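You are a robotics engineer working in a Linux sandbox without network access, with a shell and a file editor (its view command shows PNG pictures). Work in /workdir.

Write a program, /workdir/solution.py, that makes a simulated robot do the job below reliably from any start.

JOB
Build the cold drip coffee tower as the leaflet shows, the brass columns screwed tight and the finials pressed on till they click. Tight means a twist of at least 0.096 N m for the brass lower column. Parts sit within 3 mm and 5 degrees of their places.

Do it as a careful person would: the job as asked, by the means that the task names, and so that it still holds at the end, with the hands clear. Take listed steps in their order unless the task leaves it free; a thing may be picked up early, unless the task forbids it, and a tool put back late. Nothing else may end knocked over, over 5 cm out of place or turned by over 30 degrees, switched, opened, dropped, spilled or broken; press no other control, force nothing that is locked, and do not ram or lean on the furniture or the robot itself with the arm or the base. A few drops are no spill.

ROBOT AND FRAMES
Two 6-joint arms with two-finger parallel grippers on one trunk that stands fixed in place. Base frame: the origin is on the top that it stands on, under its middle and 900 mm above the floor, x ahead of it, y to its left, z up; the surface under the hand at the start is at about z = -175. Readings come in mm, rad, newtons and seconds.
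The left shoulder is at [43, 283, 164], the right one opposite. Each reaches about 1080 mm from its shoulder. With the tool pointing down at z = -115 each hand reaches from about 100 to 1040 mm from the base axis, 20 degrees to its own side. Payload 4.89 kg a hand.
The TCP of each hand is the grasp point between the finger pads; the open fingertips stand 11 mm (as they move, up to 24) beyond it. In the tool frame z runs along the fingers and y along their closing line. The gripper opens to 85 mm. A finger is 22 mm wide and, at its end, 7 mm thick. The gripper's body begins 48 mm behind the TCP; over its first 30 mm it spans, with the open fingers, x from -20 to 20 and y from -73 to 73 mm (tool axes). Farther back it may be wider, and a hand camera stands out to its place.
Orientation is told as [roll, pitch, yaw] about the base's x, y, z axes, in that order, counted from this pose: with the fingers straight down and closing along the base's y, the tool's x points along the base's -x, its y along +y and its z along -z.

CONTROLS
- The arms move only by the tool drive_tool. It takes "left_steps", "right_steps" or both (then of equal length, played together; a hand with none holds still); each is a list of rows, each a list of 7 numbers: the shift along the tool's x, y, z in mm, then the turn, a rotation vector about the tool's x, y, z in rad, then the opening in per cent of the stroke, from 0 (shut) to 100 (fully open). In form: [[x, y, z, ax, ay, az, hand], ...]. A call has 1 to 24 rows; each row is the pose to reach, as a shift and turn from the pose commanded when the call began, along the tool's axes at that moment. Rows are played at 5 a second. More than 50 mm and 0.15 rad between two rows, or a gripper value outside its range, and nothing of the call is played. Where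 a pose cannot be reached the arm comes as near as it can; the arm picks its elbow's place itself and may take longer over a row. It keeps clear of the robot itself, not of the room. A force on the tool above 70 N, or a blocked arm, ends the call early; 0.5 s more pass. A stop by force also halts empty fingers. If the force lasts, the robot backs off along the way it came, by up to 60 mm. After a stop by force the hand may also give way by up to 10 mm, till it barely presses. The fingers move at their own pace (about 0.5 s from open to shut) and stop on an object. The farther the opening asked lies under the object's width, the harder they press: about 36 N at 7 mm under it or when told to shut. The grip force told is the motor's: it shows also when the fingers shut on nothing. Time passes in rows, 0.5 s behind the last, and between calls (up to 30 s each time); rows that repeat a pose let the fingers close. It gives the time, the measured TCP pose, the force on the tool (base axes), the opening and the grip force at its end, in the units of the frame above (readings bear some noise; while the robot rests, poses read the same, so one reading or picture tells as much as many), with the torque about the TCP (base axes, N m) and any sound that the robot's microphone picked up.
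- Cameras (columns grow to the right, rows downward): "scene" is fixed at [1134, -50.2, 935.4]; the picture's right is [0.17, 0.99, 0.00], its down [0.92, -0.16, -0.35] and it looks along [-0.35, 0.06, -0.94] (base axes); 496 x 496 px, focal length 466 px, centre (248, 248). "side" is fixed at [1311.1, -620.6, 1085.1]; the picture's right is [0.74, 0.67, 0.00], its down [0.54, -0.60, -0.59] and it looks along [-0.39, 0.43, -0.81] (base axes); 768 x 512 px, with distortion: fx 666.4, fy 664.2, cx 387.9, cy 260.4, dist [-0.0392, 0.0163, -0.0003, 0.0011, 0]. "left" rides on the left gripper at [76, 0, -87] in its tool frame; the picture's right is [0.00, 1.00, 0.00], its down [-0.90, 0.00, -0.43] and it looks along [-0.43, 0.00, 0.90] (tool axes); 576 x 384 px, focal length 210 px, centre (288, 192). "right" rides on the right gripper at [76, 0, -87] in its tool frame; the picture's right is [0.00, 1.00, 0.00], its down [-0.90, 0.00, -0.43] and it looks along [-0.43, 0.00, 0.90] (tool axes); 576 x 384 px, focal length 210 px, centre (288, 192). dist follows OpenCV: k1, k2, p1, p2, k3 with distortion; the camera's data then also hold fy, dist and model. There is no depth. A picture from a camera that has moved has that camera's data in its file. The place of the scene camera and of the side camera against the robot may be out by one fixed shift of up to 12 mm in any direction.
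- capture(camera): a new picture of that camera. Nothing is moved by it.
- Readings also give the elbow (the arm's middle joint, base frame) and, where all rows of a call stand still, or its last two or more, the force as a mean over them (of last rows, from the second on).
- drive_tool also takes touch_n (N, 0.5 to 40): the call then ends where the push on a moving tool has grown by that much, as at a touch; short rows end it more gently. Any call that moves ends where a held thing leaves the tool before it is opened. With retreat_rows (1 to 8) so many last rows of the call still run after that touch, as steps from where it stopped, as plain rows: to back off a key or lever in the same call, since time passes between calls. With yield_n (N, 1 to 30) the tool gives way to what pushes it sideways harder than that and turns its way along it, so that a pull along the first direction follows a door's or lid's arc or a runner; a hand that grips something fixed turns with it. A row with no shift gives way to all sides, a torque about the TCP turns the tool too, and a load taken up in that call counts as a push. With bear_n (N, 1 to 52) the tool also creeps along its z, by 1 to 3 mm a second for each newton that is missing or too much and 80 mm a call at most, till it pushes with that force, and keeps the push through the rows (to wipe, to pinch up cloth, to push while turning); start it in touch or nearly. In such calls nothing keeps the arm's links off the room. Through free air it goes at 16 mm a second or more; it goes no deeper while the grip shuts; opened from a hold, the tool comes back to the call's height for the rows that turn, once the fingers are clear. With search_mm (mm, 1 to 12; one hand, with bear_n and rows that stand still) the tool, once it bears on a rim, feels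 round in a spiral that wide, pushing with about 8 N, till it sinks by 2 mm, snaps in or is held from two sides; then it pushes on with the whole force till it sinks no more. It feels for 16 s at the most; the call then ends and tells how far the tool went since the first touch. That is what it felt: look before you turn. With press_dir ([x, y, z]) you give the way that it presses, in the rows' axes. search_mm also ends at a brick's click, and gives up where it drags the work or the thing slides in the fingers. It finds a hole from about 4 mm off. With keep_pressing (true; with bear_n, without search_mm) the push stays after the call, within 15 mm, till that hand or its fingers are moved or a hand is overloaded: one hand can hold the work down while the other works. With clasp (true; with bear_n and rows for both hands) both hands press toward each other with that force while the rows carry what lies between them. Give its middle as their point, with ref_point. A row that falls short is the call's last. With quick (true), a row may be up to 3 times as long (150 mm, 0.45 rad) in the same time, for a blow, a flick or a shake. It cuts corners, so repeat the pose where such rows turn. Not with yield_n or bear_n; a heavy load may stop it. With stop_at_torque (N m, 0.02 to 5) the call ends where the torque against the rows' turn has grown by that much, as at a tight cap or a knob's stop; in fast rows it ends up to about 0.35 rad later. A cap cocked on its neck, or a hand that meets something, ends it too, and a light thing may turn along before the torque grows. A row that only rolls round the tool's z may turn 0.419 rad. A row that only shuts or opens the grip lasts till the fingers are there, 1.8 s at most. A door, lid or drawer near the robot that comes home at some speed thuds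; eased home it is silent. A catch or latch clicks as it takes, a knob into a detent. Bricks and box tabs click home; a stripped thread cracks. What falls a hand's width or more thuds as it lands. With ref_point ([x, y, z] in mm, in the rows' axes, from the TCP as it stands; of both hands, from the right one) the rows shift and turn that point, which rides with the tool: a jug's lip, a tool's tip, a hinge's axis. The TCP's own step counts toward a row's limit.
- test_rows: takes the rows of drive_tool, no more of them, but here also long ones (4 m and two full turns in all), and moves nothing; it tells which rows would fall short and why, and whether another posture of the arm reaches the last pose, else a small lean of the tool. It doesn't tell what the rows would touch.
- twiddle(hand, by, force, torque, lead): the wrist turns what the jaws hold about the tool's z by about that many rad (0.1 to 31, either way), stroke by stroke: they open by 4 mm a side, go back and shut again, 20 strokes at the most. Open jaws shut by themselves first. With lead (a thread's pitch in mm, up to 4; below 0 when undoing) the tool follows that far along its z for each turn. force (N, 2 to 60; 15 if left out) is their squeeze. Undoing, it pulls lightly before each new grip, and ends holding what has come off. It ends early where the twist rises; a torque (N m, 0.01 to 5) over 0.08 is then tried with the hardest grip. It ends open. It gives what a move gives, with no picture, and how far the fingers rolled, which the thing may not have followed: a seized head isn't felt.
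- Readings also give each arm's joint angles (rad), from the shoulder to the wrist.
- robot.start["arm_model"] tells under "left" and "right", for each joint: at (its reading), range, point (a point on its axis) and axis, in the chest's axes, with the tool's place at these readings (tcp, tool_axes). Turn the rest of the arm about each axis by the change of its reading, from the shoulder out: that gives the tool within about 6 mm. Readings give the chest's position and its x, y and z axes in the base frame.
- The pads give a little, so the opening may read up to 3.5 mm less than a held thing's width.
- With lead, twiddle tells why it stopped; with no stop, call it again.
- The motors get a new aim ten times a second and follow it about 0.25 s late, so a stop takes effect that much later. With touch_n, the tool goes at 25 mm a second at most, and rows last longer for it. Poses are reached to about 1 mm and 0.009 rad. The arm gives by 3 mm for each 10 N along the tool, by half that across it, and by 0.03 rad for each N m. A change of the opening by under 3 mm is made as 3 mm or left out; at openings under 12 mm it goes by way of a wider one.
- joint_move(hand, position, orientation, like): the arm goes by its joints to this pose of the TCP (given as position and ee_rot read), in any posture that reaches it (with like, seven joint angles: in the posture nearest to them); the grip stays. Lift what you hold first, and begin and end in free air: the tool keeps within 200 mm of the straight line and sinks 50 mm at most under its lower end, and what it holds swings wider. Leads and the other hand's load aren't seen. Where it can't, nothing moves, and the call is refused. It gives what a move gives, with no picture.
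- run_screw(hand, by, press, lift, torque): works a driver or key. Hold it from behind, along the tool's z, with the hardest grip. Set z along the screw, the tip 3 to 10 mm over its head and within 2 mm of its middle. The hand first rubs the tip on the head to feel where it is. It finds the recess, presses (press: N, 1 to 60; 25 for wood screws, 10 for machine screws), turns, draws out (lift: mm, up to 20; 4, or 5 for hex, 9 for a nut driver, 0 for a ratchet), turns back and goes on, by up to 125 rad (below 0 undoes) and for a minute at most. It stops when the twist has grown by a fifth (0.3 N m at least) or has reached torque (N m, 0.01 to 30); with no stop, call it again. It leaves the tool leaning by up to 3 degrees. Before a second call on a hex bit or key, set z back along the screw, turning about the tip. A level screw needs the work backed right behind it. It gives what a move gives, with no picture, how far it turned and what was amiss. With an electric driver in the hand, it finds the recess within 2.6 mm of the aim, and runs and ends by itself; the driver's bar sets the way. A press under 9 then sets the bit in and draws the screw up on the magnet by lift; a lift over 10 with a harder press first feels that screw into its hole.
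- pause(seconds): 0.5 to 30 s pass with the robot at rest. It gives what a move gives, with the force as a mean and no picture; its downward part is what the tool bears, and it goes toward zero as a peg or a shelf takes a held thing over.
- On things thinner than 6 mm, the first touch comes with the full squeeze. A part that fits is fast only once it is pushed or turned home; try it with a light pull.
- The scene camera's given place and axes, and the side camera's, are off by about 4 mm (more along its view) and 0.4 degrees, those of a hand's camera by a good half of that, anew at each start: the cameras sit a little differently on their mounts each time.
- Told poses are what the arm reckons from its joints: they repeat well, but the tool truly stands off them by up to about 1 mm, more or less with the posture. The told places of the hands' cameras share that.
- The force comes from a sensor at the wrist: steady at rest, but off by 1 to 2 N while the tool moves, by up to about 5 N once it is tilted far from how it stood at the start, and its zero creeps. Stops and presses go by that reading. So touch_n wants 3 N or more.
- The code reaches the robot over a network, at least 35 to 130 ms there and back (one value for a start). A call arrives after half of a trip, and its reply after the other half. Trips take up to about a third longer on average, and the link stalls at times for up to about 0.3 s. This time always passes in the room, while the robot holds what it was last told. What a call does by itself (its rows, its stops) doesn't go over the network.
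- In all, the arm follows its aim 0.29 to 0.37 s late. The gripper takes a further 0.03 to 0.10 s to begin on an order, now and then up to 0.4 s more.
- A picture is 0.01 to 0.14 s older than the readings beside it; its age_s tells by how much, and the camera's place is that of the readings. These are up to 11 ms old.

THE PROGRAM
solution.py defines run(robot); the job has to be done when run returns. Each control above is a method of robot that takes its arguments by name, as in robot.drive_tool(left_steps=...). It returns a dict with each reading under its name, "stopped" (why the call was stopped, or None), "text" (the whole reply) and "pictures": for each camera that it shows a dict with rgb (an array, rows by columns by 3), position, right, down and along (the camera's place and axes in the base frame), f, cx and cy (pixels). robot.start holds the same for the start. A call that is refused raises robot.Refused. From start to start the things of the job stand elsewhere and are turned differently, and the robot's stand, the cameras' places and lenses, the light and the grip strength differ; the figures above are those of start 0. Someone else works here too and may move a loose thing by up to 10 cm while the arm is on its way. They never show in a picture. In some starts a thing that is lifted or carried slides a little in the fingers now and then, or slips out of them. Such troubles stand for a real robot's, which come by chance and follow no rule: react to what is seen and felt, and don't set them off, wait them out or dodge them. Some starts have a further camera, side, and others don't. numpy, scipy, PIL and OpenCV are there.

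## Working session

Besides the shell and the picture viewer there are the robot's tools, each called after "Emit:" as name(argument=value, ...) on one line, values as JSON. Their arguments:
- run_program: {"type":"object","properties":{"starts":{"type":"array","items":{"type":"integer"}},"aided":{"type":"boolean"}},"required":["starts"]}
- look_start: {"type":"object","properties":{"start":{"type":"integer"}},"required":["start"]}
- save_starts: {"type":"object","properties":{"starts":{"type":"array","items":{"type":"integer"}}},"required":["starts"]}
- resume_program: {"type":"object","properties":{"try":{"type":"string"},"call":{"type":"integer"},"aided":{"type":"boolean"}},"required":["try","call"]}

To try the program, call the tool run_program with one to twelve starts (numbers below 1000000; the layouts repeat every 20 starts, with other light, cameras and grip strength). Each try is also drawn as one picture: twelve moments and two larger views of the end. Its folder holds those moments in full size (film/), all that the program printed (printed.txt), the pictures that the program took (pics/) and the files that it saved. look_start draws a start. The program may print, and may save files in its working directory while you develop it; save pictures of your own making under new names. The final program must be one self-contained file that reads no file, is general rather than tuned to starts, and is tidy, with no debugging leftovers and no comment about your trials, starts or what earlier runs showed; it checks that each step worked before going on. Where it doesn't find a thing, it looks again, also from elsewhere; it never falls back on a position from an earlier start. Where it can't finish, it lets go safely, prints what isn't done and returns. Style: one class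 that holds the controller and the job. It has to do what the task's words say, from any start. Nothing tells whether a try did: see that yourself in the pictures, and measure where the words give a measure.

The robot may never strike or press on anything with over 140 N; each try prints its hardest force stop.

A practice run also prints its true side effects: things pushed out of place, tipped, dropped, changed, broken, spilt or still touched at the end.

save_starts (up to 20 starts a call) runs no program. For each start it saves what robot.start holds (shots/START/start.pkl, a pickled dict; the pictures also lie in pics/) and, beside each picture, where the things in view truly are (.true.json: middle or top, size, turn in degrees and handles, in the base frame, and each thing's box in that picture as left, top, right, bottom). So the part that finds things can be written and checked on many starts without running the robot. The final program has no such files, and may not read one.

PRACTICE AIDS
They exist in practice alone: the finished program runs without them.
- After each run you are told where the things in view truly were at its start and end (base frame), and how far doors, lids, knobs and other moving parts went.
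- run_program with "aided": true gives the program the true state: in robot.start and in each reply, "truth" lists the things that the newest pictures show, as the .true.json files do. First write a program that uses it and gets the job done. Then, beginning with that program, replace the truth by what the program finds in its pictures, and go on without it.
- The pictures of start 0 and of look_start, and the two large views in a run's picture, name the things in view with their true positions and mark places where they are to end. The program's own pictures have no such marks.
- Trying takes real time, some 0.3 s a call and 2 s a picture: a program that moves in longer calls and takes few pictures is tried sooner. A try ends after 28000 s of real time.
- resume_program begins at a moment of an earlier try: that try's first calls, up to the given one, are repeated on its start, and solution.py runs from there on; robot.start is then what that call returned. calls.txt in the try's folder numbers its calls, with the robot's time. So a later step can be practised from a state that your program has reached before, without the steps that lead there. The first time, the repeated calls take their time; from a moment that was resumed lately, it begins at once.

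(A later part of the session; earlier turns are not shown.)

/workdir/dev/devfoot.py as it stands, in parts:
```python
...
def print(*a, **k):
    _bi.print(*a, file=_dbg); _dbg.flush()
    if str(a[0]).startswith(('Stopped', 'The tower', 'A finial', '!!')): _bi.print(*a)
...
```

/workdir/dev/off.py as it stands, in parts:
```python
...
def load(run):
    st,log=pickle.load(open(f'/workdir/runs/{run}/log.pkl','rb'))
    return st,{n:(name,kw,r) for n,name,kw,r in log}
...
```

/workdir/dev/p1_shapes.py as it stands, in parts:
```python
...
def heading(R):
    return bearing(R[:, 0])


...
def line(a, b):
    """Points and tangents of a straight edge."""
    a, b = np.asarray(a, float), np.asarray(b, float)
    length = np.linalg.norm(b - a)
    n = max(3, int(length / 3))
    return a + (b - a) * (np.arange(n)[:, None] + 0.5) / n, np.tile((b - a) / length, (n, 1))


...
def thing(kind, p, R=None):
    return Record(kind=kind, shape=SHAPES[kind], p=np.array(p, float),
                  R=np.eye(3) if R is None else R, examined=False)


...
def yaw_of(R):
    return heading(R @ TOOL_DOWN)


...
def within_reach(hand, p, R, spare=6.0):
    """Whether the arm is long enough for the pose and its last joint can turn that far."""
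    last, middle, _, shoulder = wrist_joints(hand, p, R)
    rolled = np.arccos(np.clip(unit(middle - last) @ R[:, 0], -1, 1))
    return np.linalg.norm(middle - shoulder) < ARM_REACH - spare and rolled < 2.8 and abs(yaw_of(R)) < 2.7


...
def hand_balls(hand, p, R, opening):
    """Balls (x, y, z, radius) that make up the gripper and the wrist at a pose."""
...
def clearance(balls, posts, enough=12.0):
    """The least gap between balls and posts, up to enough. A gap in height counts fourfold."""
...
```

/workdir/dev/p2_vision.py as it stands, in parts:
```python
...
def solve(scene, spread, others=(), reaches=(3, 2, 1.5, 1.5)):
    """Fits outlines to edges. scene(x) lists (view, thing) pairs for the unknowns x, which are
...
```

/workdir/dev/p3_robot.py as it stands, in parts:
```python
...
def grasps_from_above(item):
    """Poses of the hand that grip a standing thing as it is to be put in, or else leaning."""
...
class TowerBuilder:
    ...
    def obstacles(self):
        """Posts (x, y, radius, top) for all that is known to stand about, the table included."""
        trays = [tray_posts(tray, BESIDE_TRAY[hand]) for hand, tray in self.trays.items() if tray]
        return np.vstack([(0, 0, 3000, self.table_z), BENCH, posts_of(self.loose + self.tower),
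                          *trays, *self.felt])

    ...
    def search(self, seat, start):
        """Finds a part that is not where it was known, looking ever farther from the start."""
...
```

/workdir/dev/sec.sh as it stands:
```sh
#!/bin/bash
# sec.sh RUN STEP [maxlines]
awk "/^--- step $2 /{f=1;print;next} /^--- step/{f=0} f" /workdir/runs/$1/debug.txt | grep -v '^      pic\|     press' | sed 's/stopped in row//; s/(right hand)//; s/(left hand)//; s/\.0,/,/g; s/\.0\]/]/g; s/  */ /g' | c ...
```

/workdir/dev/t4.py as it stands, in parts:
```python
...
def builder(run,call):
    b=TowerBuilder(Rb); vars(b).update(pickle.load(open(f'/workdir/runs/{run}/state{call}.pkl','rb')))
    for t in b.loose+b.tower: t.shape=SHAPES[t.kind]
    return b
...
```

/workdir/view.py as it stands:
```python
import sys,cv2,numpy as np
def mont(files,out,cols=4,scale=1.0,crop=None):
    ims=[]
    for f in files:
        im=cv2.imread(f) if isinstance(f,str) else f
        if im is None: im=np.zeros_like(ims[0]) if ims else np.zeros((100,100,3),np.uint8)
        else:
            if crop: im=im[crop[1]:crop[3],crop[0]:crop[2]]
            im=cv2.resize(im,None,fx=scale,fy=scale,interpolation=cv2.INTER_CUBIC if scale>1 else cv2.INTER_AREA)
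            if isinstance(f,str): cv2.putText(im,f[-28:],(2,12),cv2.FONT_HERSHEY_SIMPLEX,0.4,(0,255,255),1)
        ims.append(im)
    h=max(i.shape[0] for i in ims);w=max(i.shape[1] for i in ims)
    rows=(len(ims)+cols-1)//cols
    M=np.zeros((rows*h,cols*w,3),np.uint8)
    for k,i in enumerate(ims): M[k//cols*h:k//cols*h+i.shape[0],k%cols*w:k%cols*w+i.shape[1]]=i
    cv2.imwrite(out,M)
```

View /workdir/runs/013_start132/film.png

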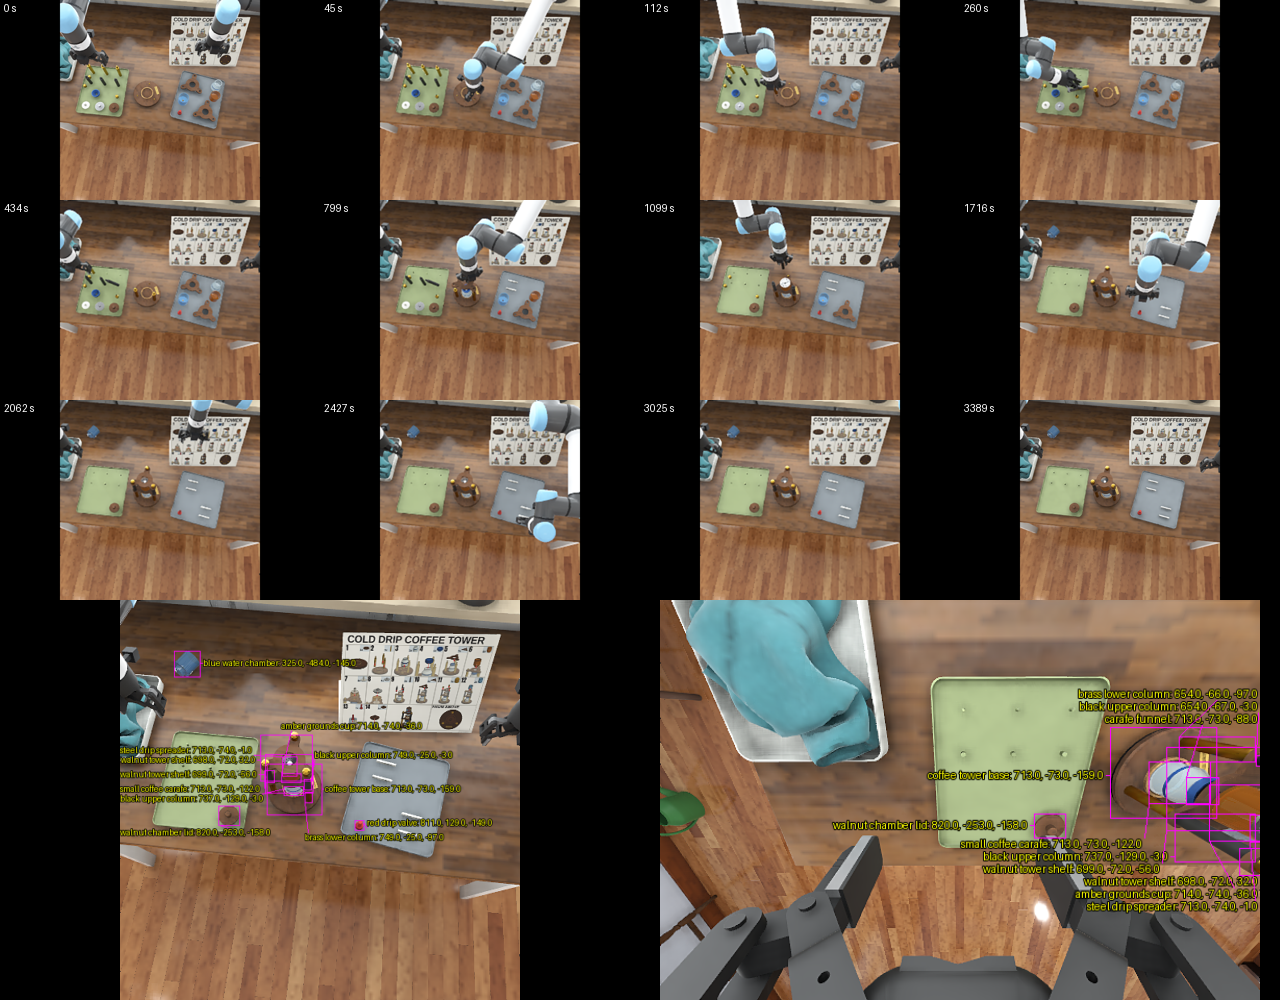

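```bash
cd /workdir && cat > /tmp/slips.py <<'E'
import pickle,glob,numpy as np,re
for f in sorted(glob.glob('/workdir/runs/*/log.pkl')):
    try: st,log=pickle.load(open(f,'rb'))
    except Exception as e: print(f,'err'); continue
    prev=st; held=None
    for e in log:
        n,name,kw,r=e
        if name=='capture' and '_known' in r and r['_known']['held']: held=r['_known']['held'][0]
        if 'left the tool' in str(r.get('stopped')):
            h='left' if 'left_steps' in kw else 'right'
            rows=kw.get(h+'_steps',[])
            print(f.split('/')[-2],n,h,'from',np.round(prev[h+'_position']),'at',np.round(r[h+'_position']),str(r['stopped'])[:22],'of',len(rows),'w',prev[h+'_gripper_width'],r.get('heard'))
        if name!='capture': prev=r
E
timeout 550 python3 /tmp/slips.py
```

```text
006_start0 31 right from [ 605. -255.  -85.] at [ 604. -255.   18.] stopped in row 4 (righ of 17 w 17.9 None
009_start1 33 right from [ 604. -254.  -66.] at [708.   9.   2.] stopped in row 16 (rig of 17 w 17.9 thud
010_start8 317 right from [ 664. -447. -141.] at [ 664. -447. -121.] stopped in row 3 (righ of 3 w 18.7 None
011_start116 73 right from [ 605. -475.  -65.] at [ 613. -116.   65.] stopped in row 17 (rig of 17 w 18.0 thud
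012_start121 292 right from [ 486. -156. -149.] at [ 487. -155. -145.] stopped in row 1 (righ of 1 w 60.5 None
012_start130 353 right from [ 741. -366. -121.] at [ 552. -108.   70.] stopped in row 24 (rig of 24 w 18.7 thud
012_start130 566 right from [ 542. -114. -125.] at [ 549. -108.  -69.] stopped in row 24 (rig of 24 w 18.4 thud
013_start132 146 right from [ 605. -425.  -66.] at [ 605. -425.   56.] stopped in row 4 (righ of 17 w 17.9 None
013_start132 250 left from [ 622.  219. -116.] at [627. 204.   6.] stopped in row 5 (left of 14 w 24.0 None
013_start137 204 left from [612. 274. -73.] at [612. 274. -65.] stopped in row 1 (left of 16 w 42.0 None
013_start140 38 right from [709.  -2. -13.] at [709.  -2.   9.] stopped in row 3 (righ of 7 w 0.0 None
```

```bash
cd /workdir && dev/sec.sh 013_start134 4 36; echo; dev/sec.sh 013_start136 7 44
```

```text
--- step 4 carafe call 223 t 674.0 real 990 cpu 103
 -- attempt 1 call 223
take carafe [ 644. 391.3 -170.1] 0.86 yaw 0.0 lean 17 room 10.0 cost 11.0 None
 width 42.0 None
 held [-17.1 -0.1 76.8] was [-17.4 0. 76.9] tilt [-0. -0.5 -0. ] 0.97 
aside [487.2 -29.8 -95.7] yaw 0.0 lean 18 part tilt 0.2 room 10.0 cost 0.1
 down [-1.5 0.3 0.2] 42.0
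 -- attempt 2 call 239
 hunches [([478, -30, -138], 0, 0.92, 48), ([475, -33, -138], 180, 0.49, 13), ([435, 41, -141], 90, 0.47, 10), ([505, 105, -141], 90, 0.36, 4), ([511, 171, -141], 90, 0.3
 examined carafe [ 479.1 -29.8 -141.9] tilt 0.0 az -169 bottom -174.4 trust 0.82 5 views
take carafe [ 479. -29.4 -174.4] 0.89 yaw 0.0 lean 17 room 10.0 cost 11.0 None
 width 42.0 None
 held [-16.1 0.1 76.9] was [-16.4 0. 76.9] tilt [-0. -0.3 -0. ] 0.82 
aside [487.6 -30. -95.9] yaw 0.0 lean 17 part tilt 0.3 room 10.0 cost 0.2
 down [ 0.6 -0.1 0.2] 42.0
 -- attempt 3 call 265
 hunches [([480, -29, -138], 0, 0.94, 51), ([437, 42, -141], 90, 0.45, 13), ([477, -26, -138], 180, 0.48, 11), ([483, -27, -141], 90, 0.38, 7), ([510, 142, -141], 90, 0.3
 examined carafe [ 480.5 -29.4 -141.7] tilt 0.0 az -107 bottom -174.2 trust 0.75 5 views
take carafe [ 480. -29.4 -174.2] 0.91 yaw 0.0 lean 17 room 10.0 cost 11.0 None
 width 42.0 None
 held [-17.1 -0.4 76.7] was [-17. -0. 76.8] tilt [-0. -0.4 -0. ] 0.92 
aside [487. -29.8 -95.7] yaw 0.0 lean 18 part tilt 0.4 room 10.0 cost 0.2
 down [ 0.7 -0.5 -0.1] 42.0
 -- attempt 4 call 291
 hunches [([480, -30, -138], 0, 0.96, 54), ([436, 40, -141], 90, 0.51, 14), ([476, -33, -138], 180, 0.54, 12), ([483, -29, -141], 90, 0.4, 8), ([434, 52, -138], 180, 0.44
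 examined carafe [ 480.5 -30.1 -142. ] tilt 0.0 az 166 bottom -174.5 trust 0.82 5 views
take carafe [ 480.4 -30.2 -174.5] 0.88 yaw 0.0 lean 17 room 10.0 cost 11.0 None
 width 42.0 None
 held [-17.2 -0.3 76.6] was [-17.4 -0. 76.7] tilt [ 0. -0.4 -0. ] 0.89 
aside [486.7 -29.8 -95.8] yaw 0.0 lean 18 part tilt 0.3 room 10.0 cost 0.2
 down [ 0.3 -0.3 0.2] 42.0
 -- attempt 5 call 317
 hunches [([480, -30, -138], 0, 0.93, 50), ([476, -27, -138], 180, 0.5, 13), ([437, 42, -141], 90, 0.47, 10), ([354, -16, -141], 90, 0.47, 6), ([474, -23, -141], 90, 0.37
 examined carafe [ 480.3 -29.9 -141.8] tilt 0.0 az 172 bottom -174.3 trust 0.81 5 views
take carafe [ 480.4 -30.1 -174.3] 0.85 yaw 0.0 lean 17 room 10.0 cost 11.0 None
 width 41.5 None

--- step 7 cup call 218 t 655.6 real 928 cpu 69
 -- attempt 1 call 218
take cup [ 688. 291.7 -169.8] 0.73 yaw 0.0 lean 0 room 10.0 cost 0.0 None
 width 52.7 None
 held [ 0.5 -0. 57.5] was [ 0.6 0. 57.5] tilt [0. 0.1 0. ] 0.9 
carry cup yaw 0.0 room 12.0
 #226 drive_tool ['heard: thud']
!! dropped at [678.7, 30.9, 44.5] call 227
 -- attempt 2 call 229
 hunches [([698, 150, -143], 89, 0.66, 26), ([697, 152, -140], 0, 0.45, 26), ([699, 156, -139], 55, 0.44, 23), ([702, 159, -140], 180, 0.46, 20), ([617, -165, -19], 55, 0
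 examined cup [ 698.4 150.5 -145. ] tilt 89.0 az 69 bottom -171.9 trust 0.64 5 views
take cup [ 687.4 123.2 -145.6] 0.61 yaw 1.2 lean 52 room -5.2 cost 7.2 None
 width 52.7 None
 held [28. 0.2 47.3] was [27.5 -0. 47.3] tilt [0. 0. 0.] 0.58 
aside [ 475.9 -125.3 -119.2] yaw 0.9 lean 38 part tilt 0.3 room 10.0 cost 1.1
 down [-1.8 0.9 0.3] 52.7
 -- attempt 3 call 256
 hunches [([477, -118, -140], 0, 0.6, 36), ([478, -118, -140], 180, 0.51, 22), ([400, -41, -143], 89, 0.45, 12), ([418, 71, -143], 89, 0.46, 11), ([406, -6, -143], 89, 0.
 examined cup [ 478.8 -118.4 -145.5] tilt 0.0 az 178 bottom -175.0 trust 0.77 5 views
take cup [ 478.8 -118.6 -175. ] 0.79 yaw -0.0 lean 17 room 10.0 cost 11.0 None
 width 53.3 None
 held [-10.6 0.1 57.3] was [-10.8 -0. 57.2] tilt [-0. 0.3 0. ] 0.85 
aside [ 486.5 -120.2 -115.9] yaw 0.0 lean 17 part tilt 0.3 room 10.0 cost 0.2
 down [ 0.2 -1.3 -0.8] 53.3
 -- attempt 4 call 282
 hunches [([479, -121, -140], 0, 0.63, 37), ([479, -121, -140], 180, 0.47, 19), ([358, 81, -143], 89, 0.41, 9), ([419, 70, -143], 89, 0.36, 9), ([344, 40, -139], 55, 0.43
 examined cup [ 480.2 -121.1 -145.2] tilt 0.0 az -39 bottom -174.7 trust 0.76 5 views
take cup [ 480.5 -121.1 -174.7] 0.8 yaw 0.0 lean 17 room 10.0 cost 11.0 None
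 width 53.3 None
 held [-11.1 0.2 57.7] was [-11.6 0. 57.6] tilt [0. 0.3 0. ] 0.83 
aside [ 486.1 -120.2 -115.4] yaw 0.0 lean 17 part tilt 0.2 room 10.0 cost 0.2
 down [ 0.8 -0.4 -0.4] 53.3
 -- attempt 5 call 308
 hunches [([479, -120, -140], 0, 0.59, 35), ([480, -120, -140], 180, 0.45, 18), ([358, 81, -143], 89, 0.44, 10), ([418, 71, -143], 89, 0.38, 10), ([406, -22, -143], 89, 0
 examined cup [ 480.7 -120.5 -145.1] tilt 0.0 az -157 bottom -174.6 trust 0.76 5 views
take cup [ 480.9 -120.6 -174.6] 0.8 yaw 0.0 lean 17 room 10.0 cost 11.0 None
 width 52.7 None
 held [-11. 0.2 57.2] was [-11.7 0. 57.1] tilt [0. 0.3 0. ] 0.79 
aside [ 486.1 -120.2 -115.9] yaw 0.0 lean 17 part tilt 0.2 room 10.0 cost 0.2
 down [-0.4 -0.3 -0.6] 52.7
 -- attempt 6 call 334
 hunches [([478, -120, -140], 0, 0.57, 35), ([479, -120, -140], 180, 0.48, 18), ([406, -23, -143], 89, 0.44, 13), ([493, -114, -139], 55, 0.36, 9), ([344, 41, -139], 55, 
 examined cup [ 479.7 -120. -145.3] tilt 0.0 az -126 bottom -174.8 trust 0.76 5 views
take cup [ 479.7 -119.9 -174.8] 0.81 yaw 0.0 lean 17 room 10.0 cost 11.0 None
```

```bash
cd /workdir && cat dev/t4.py | head -40; ls runs/013_start134/ | head -40
```

```text
exec(open('/workdir/dev/off.py').read())
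import time
class Rb: 
    start=pickle.load(open('/workdir/shots/0/start.pkl','rb'))
def builder(run,call):
    b=TowerBuilder(Rb); vars(b).update(pickle.load(open(f'/workdir/runs/{run}/state{call}.pkl','rb')))
    for t in b.loose+b.tower: t.shape=SHAPES[t.kind]
    return b
if __name__=='__main__':
    st,L=load('011_start115')
    for n in caps(L,50,58):
        K=known(L,n)
        if K.held:
            b=builder('011_start115',46); b.held=K.held; b.measure_held(kview(L,n),True)
    b=builder('011_start116',123); b.felt=[]; b.loose=[i for i in b.loose]
    posts=b.obstacles(); print(len(posts))
    for kind in ('brass column','finial','lid','cup','valve','carafe','funnel','filter'):
      hand=HANDLING[kind].hand
      for tl in SHAPES[kind].tilts[1:]:
        out=[]
        t0=time.time()
        for az in range(-180,180,60):
            it=resting(kind,leaning(np.radians(az),tl),np.array([470,-170,b.table_z]))
            seq=''
            for k in range(3):
                g=roomiest(hand,grasps_across(it),posts)
                held=moved(it,-g.p@g.R,g.R.T,np.zeros(3)); b.aim[hand]=g.p,g.R
                spot=b.free_spot(hand,posts)
                d=roomiest(hand,set_downs(held,g.width,spot),posts)
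                R=d.R@held.R; low=bottom_of(moved(held,d.p,d.R,np.zeros(3)))-b.table_z
                seq+='[L%d r%d>L%d r%d t%d d%d]'%(np.degrees(tilt(g.R@TOOL_DOWN)),g.room,np.degrees(tilt(d.R@TOOL_DOWN)),d.room,np.degrees(tilt(R)),low)
                if will_stand(it.shape,tilt(R)): break
                rest=min(it.shape.tilts[1:],key=lambda a:abs(a-tilt(R)))
                it=resting(kind,leaning(bearing(R[:,2]),rest),spot)
            out.append(seq)
        print(kind,round(np.degrees(tl)),'%.0fs'%(time.time()-t0),' '.join(out))
calls.txt
debug.txt
film
film.png
log.pkl
pics
printed.txt
solution.py
state111.pkl
state142.pkl
state153.pkl
state191.pkl
state223.pkl
state239.pkl
state26.pkl
state265.pkl
state291.pkl
state317.pkl
state343.pkl
state369.pkl
state395.pkl
state421.pkl
state447.pkl
state46.pkl
state473.pkl
state499.pkl
state57.pkl
state84.pkl
```

```bash
cd /workdir && cat > /tmp/d.py <<'E'
import sys; sys.argv=['x']
src=open('/workdir/dev/t4.py').read().split("if __name__")[0]
exec(src)
b=builder('013_start134',239)
it=thing('carafe',[479,-29.4,-174.4])
posts=b.obstacles()
opts=[o for o in grasps_from_above(it) if o.cost<0.3]
for o in opts:
    print(o.p,round(yaw_of(o.R),2),o.cost,[within_reach('left',p,R) for p,R,_ in o.stances],[clearance(hand_balls('left',*s),posts,10) for s in o.stances])
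    balls=hand_balls('left',*o.stances[1])
    aside=cdist(balls[:,:2],posts[:,:2])-posts[:,2]-balls[:,3:]
    gap=np.maximum(aside,4*((balls[:,2]-balls[:,3])[:,None]-posts[:,3]))
    i,j=np.unravel_index(gap.argmin(),gap.shape); print(balls[i],posts[j],gap.min())
print(b.trays['left'].p, heading(b.trays['left'].R))
E
python3 /tmp/d.py
```

```text
[479.         -29.4        -97.20362659] -0.1 0.2 [np.True_, np.True_] [np.float64(-37.06354060428387), np.float64(-37.06354060428387)]
[444.34039967  96.9612145  144.79637341  58.        ] [390.66914617 135.26282315  45.         105.86296433] -37.06354060428387
[479.         -29.4        -97.20362659] 0.0 0.0 [np.True_, np.True_] [np.float64(-37.06354060428387), np.float64(-37.06354060428387)]
[444.34039967  96.9612145  144.79637341  58.        ] [390.66914617 135.26282315  45.         105.86296433] -37.06354060428387
[479.         -29.4        -97.20362659] 0.1 0.2 [np.True_, np.True_] [np.float64(-37.06354060428387), np.float64(-37.06354060428387)]
[444.34039967  96.9612145  144.79637341  58.        ] [390.66914617 135.26282315  45.         105.86296433] -37.06354060428387
[ 739.12823486  299.27886963 -174.13703567] -0.076
```

```bash
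cd /workdir && ls shots/0/pics/ && python3 -c "
import json
for c in ('scene','side'):
    d=json.load(open(f'shots/0/pics/000_{c}.true.json'))
    print([ (t['name']) for t in (d if isinstance(d,list) else d.get('things',d))])
"; cat dev/off.py
```

```text
000_left.json
000_left.png
000_left.true.json
000_right.json
000_right.png
000_right.true.json
000_scene.json
000_scene.png
000_scene.true.json
000_side.json
000_side.png
000_side.true.json
['coffee tower base', 'small coffee carafe', 'carafe funnel', 'black upper column', 'black upper column', 'black upper column', 'walnut tower shelf', 'walnut tower shelf', 'amber grounds cup', 'white filter disc', 'steel drip spreader', 'blue water chamber', 'red drip valve', 'walnut chamber lid', 'brass lower column', 'brass lower column']
['coffee tower base', 'small coffee carafe', 'carafe funnel', 'black upper column', 'black upper column', 'black upper column', 'walnut tower shelf', 'walnut tower shelf', 'amber grounds cup', 'white filter disc', 'steel drip spreader', 'blue water chamber', 'red drip valve', 'walnut chamber lid', 'brass lower column', 'brass lower column']
"""offline helpers"""
import pickle, numpy as np, cv2, sys
sys.path.insert(0,'/workdir')
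src=''.join(open('/workdir/dev/'+f).read() for f in ('p1_shapes.py','p2_vision.py','p3_robot.py'))
exec(src)
from view import mont
def load(run):
    st,log=pickle.load(open(f'/workdir/runs/{run}/log.pkl','rb'))
    return st,{n:(name,kw,r) for n,name,kw,r in log}
def getview(L,n,mount):
    hand=L[n][1]['camera']; pic=L[n][2]['pictures'][hand]
    v=make_view(pic,mount); v.R=v.told_axes.T@LENS_AXES; v.p=v.told_eye-v.R@LENS; v.rgb=pic['rgb']
    m=n
    while hand+'_gripper_width' not in L[m][2]: m-=1
    for low,high in finger_boxes(L[m][2][hand+'_gripper_width']): cover(v,grid(*zip(low,high))@v.R.T+v.p)
    return v
def overlay(v,items,others=(),s=5,half=(75,60),centre=None,cols=((0,255,0),(255,0,255),(0,255,255),(255,0,0))):
    im=cv2.resize(v.rgb[...,::-1].copy(),None,fx=s,fy=s,interpolation=cv2.INTER_CUBIC)
    for k,it in enumerate(items):
        P,T=outline(it,v.eye,[o for o in others if o is not it]); uv=project(v,P); fr=pixels(v.free,uv)>0
        for (a,b),f in zip(uv,fr):
            if f: cv2.circle(im,(int((a+.5)*s),int((b+.5)*s)),1,cols[k%len(cols)],-1)
    c=project(v,items[0].p+items[0].R@(items[0].shape.height/2*UP)) if centre is None else centre
    x0=int(np.clip(c[0]-half[0],0,576-2*half[0]))*s; y0=int(np.clip(c[1]-half[1],0,384-2*half[1]))*s
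    return im[y0:y0+2*half[1]*s,x0:x0+2*half[0]*s]
def known(L,n):
    k=L[n][2]['_known']; mk=lambda t: thing(*t)
    return Record(tower=[mk(t) for t in k['tower']],loose=[mk(t) for t in k['loose']],held=k['held'] and mk(k['held']),mount=k['mount'],table_z=k['table_z'])
def kview(L,n):
    return getview(L,n,known(L,n).mount[L[n][1]['camera']])
def caps(L,a,b): return [n for n in range(a,b+1) if n in L and L[n][0]=='capture']
```

View /workdir/start0/pics/000_side.png

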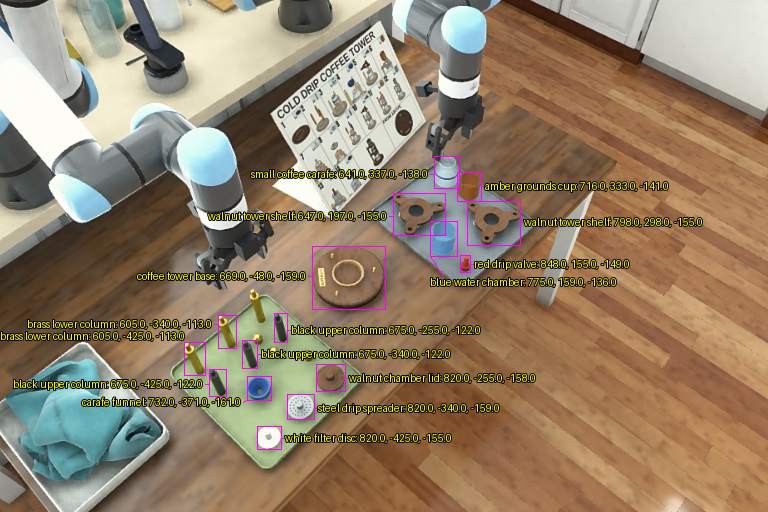

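View /workdir/start0/pics/000_scene.png

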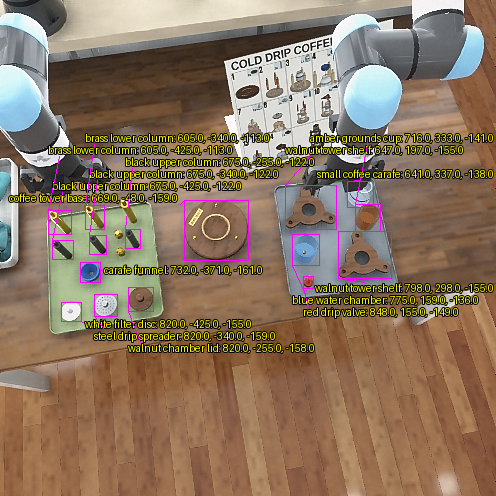

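```bash
cd /workdir && cat > /tmp/e.py <<'E'
import pickle,numpy as np,cv2
st=pickle.load(open('/workdir/shots/0/start.pkl','rb'))
def ray(c,uv):
    p=st['pictures'][c]
    if 'dist' in p:
        K=np.array([[p['f'],0,p['cx']],[0,p['fy'],p['cy']],[0,0,1]]); xy=cv2.undistortPoints(np.array([[uv]],float),K,np.array(p['dist']))[0,0]
    else: xy=(np.array(uv)-[p['cx'],p['cy']])/p['f']
    d=xy[0]*np.array(p['right'])+xy[1]*np.array(p['down'])+np.array(p['along']); return np.array(p['position']),d/np.linalg.norm(d)
def tri(a,b):
    A=sum(np.eye(3)-np.outer(d,d) for o,d in (a,b)); B=sum((np.eye(3)-np.outer(d,d))@o for o,d in (a,b)); return np.linalg.solve(A,B).round()
def lev(a,z): o,d=a; return (o+d*(z-o[2])/d[2]).round()
tl=tri(ray('side',(271,112)),ray('scene',(224,57))); print('top left',tl)
print('top right',lev(ray('side',(382,22)),tl[2]))
print('bottom',lev(ray('side',(425,123)),-175),lev(ray('side',(325,217)),-175),lev(ray('scene',(238,184)),-175))
print('foot',lev(ray('side',(272,185)),-175), lev(ray('scene',(224,116)),-175))
print('table corner',lev(ray('side',(617,157)),-175),lev(ray('side',(487,92)),-175),lev(ray('side',(290,512)),-175),lev(ray('scene',(0,368)),-175),lev(ray('scene',(496,276)),-175))
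print('back edge',lev(ray('scene',(100,62)),-175),lev(ray('side',(0,285)),-175))
print('basket',[lev(ray('side',uv),-75) for uv in ((80,343),(170,435),(0,400),(85,512))])
E
python3 /tmp/e.py; grep -n "^tray" runs/013_start140/debug.txt
```

```text
top left [380.  27. 114.]
top right [342. 427. 114.]
bottom [ 459.  472. -175.] [ 495.   51. -175.] [ 540.   26. -175.]
foot [ 319.   35. -175.] [ 318.   22. -175.]
table corner [ 919.  714. -175.] [ 506.  691. -175.] [ 950. -490. -175.] [ 919. -597. -175.] [ 904.  616. -175.]
back edge [  64. -314. -175.] [  82. -596. -175.]
basket [array([ 429., -560.,  -75.]), array([ 717., -555.,  -75.]), array([ 422., -732.,  -75.]), array([ 720., -738.,  -75.])]
9:tray right (array([ 717. , -336.5, -175. ]), np.float64(0.004))
30:tray left (array([ 737.7,  249.7, -175. ]), np.float64(-0.06))
```

```bash
cd /workdir && ls shots | tr '\n' ' '; cat > /tmp/e.py <<'E'
import pickle,numpy as np,cv2,glob,re
LAY=[[669,-48],[684,-48],[715,-118],[659,-76],[730,-69],[779,-84],[757,-57],[748,-54],[672,-100],[708,-86],[713,-51],[775,-89],[713,-73],[768,-15],[665,1],[700,-113],[669,-132],[770,-23],[758,-55],[769,-95]]
trays={}
for f in glob.glob('/workdir/runs/01[123]_start*/debug.txt'):
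    k=int(re.search(r'start(\d+)',f).group(1))%20
    for l in open(f):
        m=re.match(r'tray (\w+) \(array\(\[(.*?)\]\), np.float64\((.*?)\)',l)
        if m: trays[k,m.group(1)]=np.array([float(x) for x in m.group(2).split(',')]),float(m.group(3))
ims=[]
for k in range(20):
    st=pickle.load(open(f'/workdir/shots/{k}/start.pkl','rb')); p=st['pictures']['scene']
    im=p['rgb'][...,::-1].copy()
    im=cv2.resize(im,None,fx=1,fy=1)
    def pr(P):
        d=P-np.array(p['position']); return (int(p['cx']+p['f']*d@p['right']/(d@p['along'])),int(p['cy']+p['f']*d@p['down']/(d@p['along'])))
    if (k,'left') in trays:
        t,h=trays[k,'left']; R=np.array([[np.cos(h),-np.sin(h),0],[np.sin(h),np.cos(h),0],[0,0,1]])
        for x,z,c in ((-375,289,(0,0,255)),(-255,0,(0,255,0))):
            cv2.line(im,pr(t+R@[x,-200,z]),pr(t+R@[x,200,z]),c,1)
        print(k,t,h)
    cv2.putText(im,str(k),(180,30),0,.7,(255,0,255),2)
    ims.append(im[0:240,170:496])
cv2.imwrite('/workdir/v/a.png',np.vstack([np.hstack(ims[i:i+5]) for i in range(0,20,5)]))
E
python3 /tmp/e.py
```

```text
0 1 10 11 12 13 14 15 16 17 18 19 2 3 4 5 6 7 8 9 0 [ 737.2  247.8 -174.5] -0.056
1 [ 710.7  243.4 -175.5] -0.028
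2 [ 746.7  156.9 -174.5] -0.024
3 [ 744.4  254.1 -174.9] -0.088
4 [ 722.2  244.7 -175. ] 0.02
5 [ 711.4  247.2 -174.2] -0.092
6 [ 715.7  261.5 -173.1] -0.004
7 [ 730.5  258.  -174.3] 0.004
8 [ 722.6  210.4 -174.6] 0.044
9 [ 745.1  200.7 -174.4] 0.092
10 [ 726.   244.7 -174. ] 0.048
11 [ 714.3  192.3 -174.5] -0.064
12 [ 713.6  236.8 -174.5] -0.176
13 [ 729.9  297.4 -174.7] -0.084
14 [ 739.1  299.3 -174.1] -0.076
15 [ 730.2  188.1 -173.8] -0.004
16 [ 711.1  208.3 -173.6] -0.052
17 [ 718.6  244.4 -174.9] -0.036
18 [ 725.   243.7 -174. ] -0.052
19 [ 727.1  251.5 -174.2] -0.068
```

View /workdir/v/a.png

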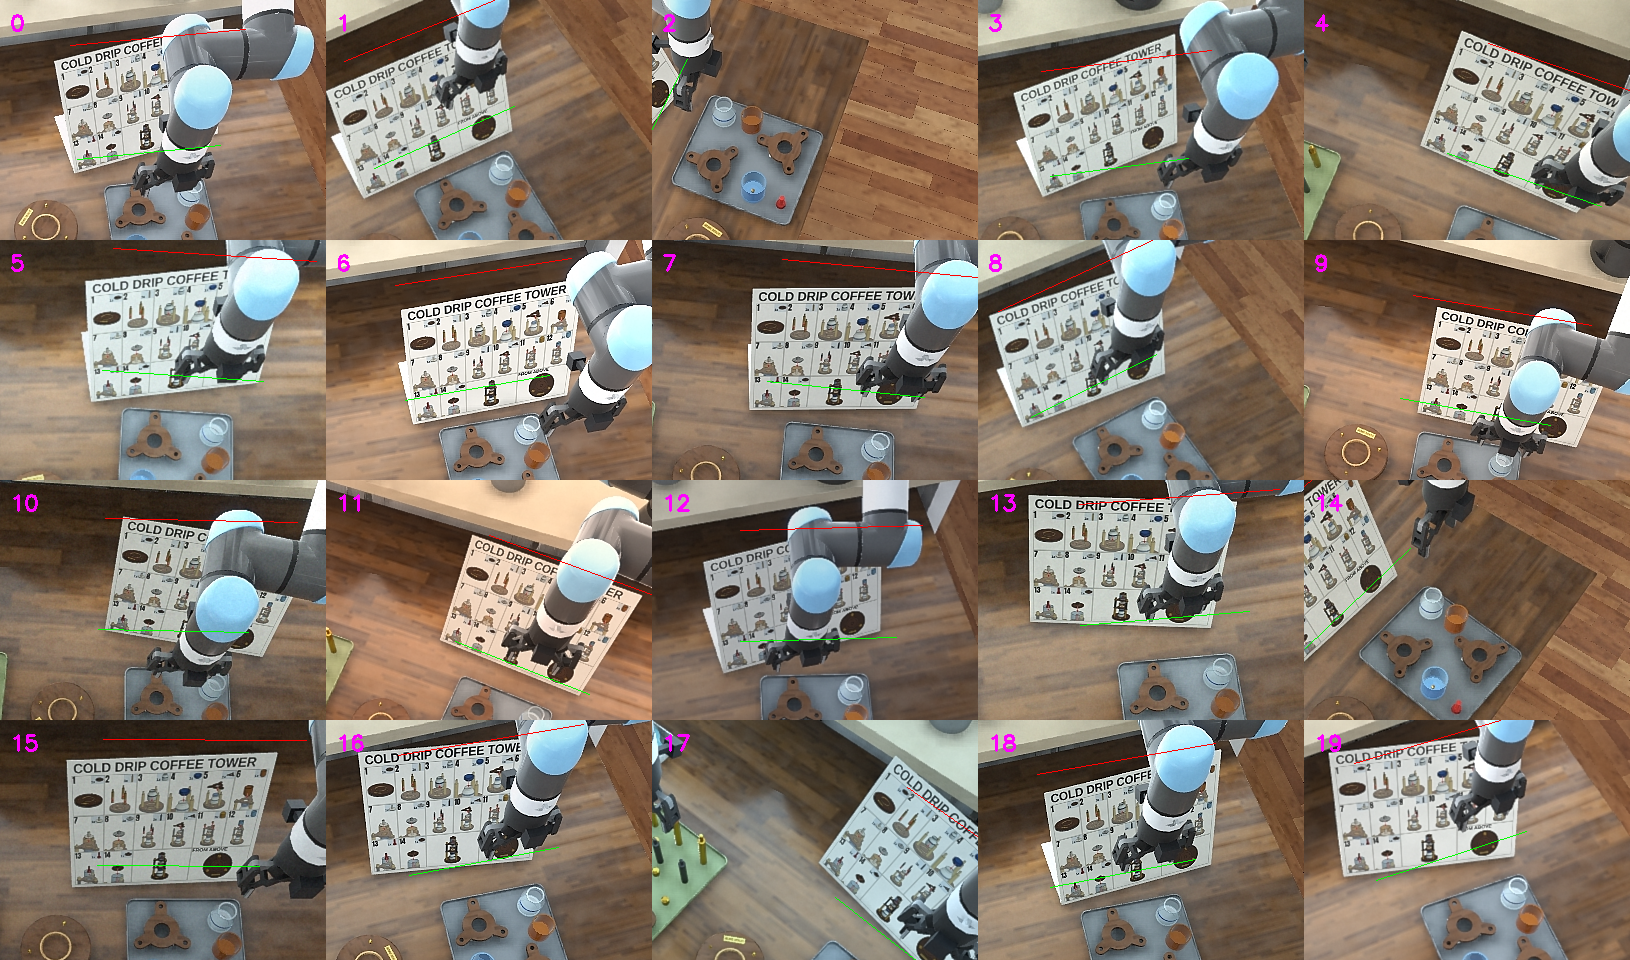

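```bash
cd /workdir && dev/sec.sh 013_start137 3 70
```

```text
--- step 3 brass column call 69 t 278.8 real 396 cpu 14
 -- attempt 1 call 69
take brass column [ 604.3 -425.5 -170.9] 0.83 yaw 0.0 lean 0 room 10.0 cost 0.0 None
 width 18.1 None
 held [ 0.6 -0.3 85.2] was [ 0.5 -0. 85.2] tilt [-0. 0.1 -0. ] 0.79 
carry brass column yaw 0.0 room 12.0
!! dropped at [708.3, -207.2, 65.2] call 78
 -- attempt 2 call 80
 gone black column [ 674.4 -340.4 -170.9]
 gone finial [ 707.4 -323.3 -170.9]
 stock finial [ 749.1 -299.6 -170.9] 0.85
 hunches [([703, -342, -162], 90, 0.77, 27), ([694, -323, -162], 90, 0.81, 23), ([687, -310, -162], 90, 0.63, 13), ([682, -300, -162], 90, 0.53, 9), ([700, -330, -113], 0
 examined brass column [ 703.7 -342.4 -162.5] tilt 90.0 az -63 bottom -171.2 trust 0.74 5 views
take brass column [ 677.2 -290.3 -162.5] 0.86 yaw 2.04 lean 26 room 10.0 cost 18.5 None
 missed [ 0.1 -0.2 25.8] 15 : the force on the tool changed by as much as was asked; the commanded pose now lies on the row's line, as far along as the tool got
 -- attempt 3 call 97
 hunches [([704, -342, -162], 90, 0.77, 27), ([694, -323, -162], 90, 0.62, 17), ([688, -315, -162], 90, 0.42, 10), ([712, -359, -162], 90, 0.39, 6)]
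 examined brass column [ 703.9 -342.3 -162.4] tilt 90.0 az -63 bottom -171.2 trust 0.72 5 views
take brass column [ 677.7 -290.5 -162.4] 0.84 yaw 2.04 lean 0 room 10.0 cost 37.4 None
 width 17.7 None
 held [-64.9 -0.2 19.6] was [-64.8 0. 19.6] tilt [ 0. -0. -0.] 0.87 
aside [ 593.1 -89.7 -146.4] yaw 0.0 lean 0 part tilt 90.0 room 10.0 cost 65.7
 down [-1.1 -0.7 -0.5] 17.7
 -- attempt 4 call 124
 hunches [([599, -91, -162], 90, 0.66, 26), ([620, -90, -162], 90, 0.53, 20), ([580, -92, -162], 90, 0.38, 10), ([617, -90, -113], 0, 0.44, 6), ([605, -89, -113], 0, 0.4,
 examined brass column [ 599.3 -89.7 -166.2] tilt 90.0 az -180 bottom -174.9 trust 0.68 5 views
take brass column [ 658.3 -90. -166.2] 0.76 yaw 0.01 lean 43 room 10.0 cost 13.2 None
 width 17.7 None
 held [-40.3 -0.3 64.7] was [-39.2 -0. 64.8] tilt [ 0. -0.2 0. ] 0.75 
aside [ 620.1 -89.7 -101.4] yaw 0.0 lean 47 part tilt 0.2 room 10.0 cost 0.7
 down [-1. 0. -1.7] 17.7
 -- attempt 5 call 150
 hunches [([596, -90, -113], 0, 0.79, 16)]
 examined brass column [ 596.5 -90. -117.1] tilt 0.0 az -103 bottom -175.1 trust 0.78 5 views
take brass column [ 596.6 -89.9 -175.1] 0.08 yaw 0.0 lean 0 room 10.0 cost 0.0 None
 width 17.7 None
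 held [-0.4 0. 85.5] was [-0.3 0. 85.5] tilt [0. 0.2 0. ] 0.91 
carry brass column yaw 0.0 room 12.0
 held [-0.1 -0.1 85.4] was [-0.4 0. 85.5] tilt [0. 0.1 0. ] 0.84 
 tower [0.6 0.5 0. ] -0.0 0.88
 part base [ 770.9 -22.2 -174.9] [0.1 0. ] 0.498 0.89
 touch 10 : the forc [ 0.1 -0.1 2.3] [-0.4, -0.1, 0.1]
 twiddle 18.151 None [768.8 -82.4 -69.1] 26.4
 #177 twiddle ['stopped: the twist at the wrist rose to the torque asked for']
 twiddle 0.506 the twist at the wrist rose to the torque asked for [768.5 -82.9 -68.9] 26.8
 tower [-0.5 -0.2 0. ] 0.001 0.9
 part brass column [ 769. -82.6 -154.9] [ 0.1 -0.3] 0.001 0.82
!! step 3 brass column took 5 attempts
```

```bash
cd /workdir && dev/sec.sh 013_start137 4 40; grep -n "force on the tool\|N" runs/013_start137/calls.txt | grep -v "changed by as" | head; grep -n "^--- step\|70 N\|above\|blocked" runs/013_start137/debug.txt | cut -c1-200
```

```text
--- step 4 carafe call 181 t 593.8 real 852 cpu 76
 -- attempt 1 call 181
take carafe [ 621.6 344.2 -170.9] 0.09 yaw 0.0 lean 0 room 10.0 cost 0.0 None
 -- attempt 2 call 184
 hunches [([613, 274, -138], 0, 0.91, 52), ([599, 277, -141], 90, 0.5, 11), ([595, 168, -141], 90, 0.54, 9), ([611, 282, -138], 180, 0.46, 8), ([602, 353, -141], 90, 0.45
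 examined carafe [ 613. 274.2 -138. ] tilt 0.0 az 168 bottom -170.5 trust 0.71 5 views
take carafe [ 613.3 274.3 -170.5] 0.72 yaw 0.0 lean 0 room 10.0 cost 0.0 None
 width 42.0 None
 held [-0.6 -0. 77.6] was [-0.5 -0. 77.6] tilt [-0. -0.8 -0. ] 0.9 
carry carafe yaw -0.52 room 7.5
 #204 drive_tool [' 1 : the held thing left the tool; the commanded pose is now the measured one']
 -- attempt 3 call 206
 hunches [([614, 273, -138], 0, 0.89, 46), ([598, 275, -141], 90, 0.53, 12), ([594, 165, -141], 90, 0.51, 9), ([447, 322, -141], 90, 0.45, 7), ([596, 220, -141], 90, 0.44
 examined carafe [ 613.6 272.9 -137.8] tilt 0.0 az -154 bottom -170.3 trust 0.71 5 views
take carafe [ 613.5 272.9 -170.3] 0.71 yaw -0.0 lean 0 room 10.0 cost 0.0 None
 width 41.6 None
 held [ 0.3 0.2 76.9] was [ 0.5 0. 76.9] tilt [ 0. -0.8 0. ] 0.91 
carry carafe yaw 0.44 room 7.0
 held [ 0. 0.2 76.3] was [ 0.3 0.2 76.9] tilt [ 0. -0.6 0. ] 0.91 
 tower [0.4 1.7 0. ] 0.004 0.91
 part base [ 770.9 -20.8 -174.9] [ 0.1 -0.1] 0.502 0.92
 touch 10 : the force [-0.4 -0.8 1.1] [0.7, -0.4, 0.6]
 tower [-0.1 0. 0. ] -0.001 0.88
 part carafe [ 771.2 -20.5 -154.9] [0.4 0.2] -0.002 0.89
!! step 4 carafe took 3 attempts
40:--- step 1 brass column call 30 t 52.5 real 91 cpu 13
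59:--- step 2 brass column call 50 t 166.2 real 252 cpu 14
78:--- step 3 brass column call 69 t 278.8 real 396 cpu 14
161:--- step 4 carafe call 181 t 593.8 real 852 cpu 76
205:--- step 5 funnel call 235 t 756.1 real 1272 cpu 170
221:--- step 6 shelf call 253 t 787.6 real 1315 cpu 170
239:--- step 7 cup call 271 t 815.1 real 1358 cpu 171
255:--- step 8 filter call 288 t 840.4 real 1398 cpu 172
```

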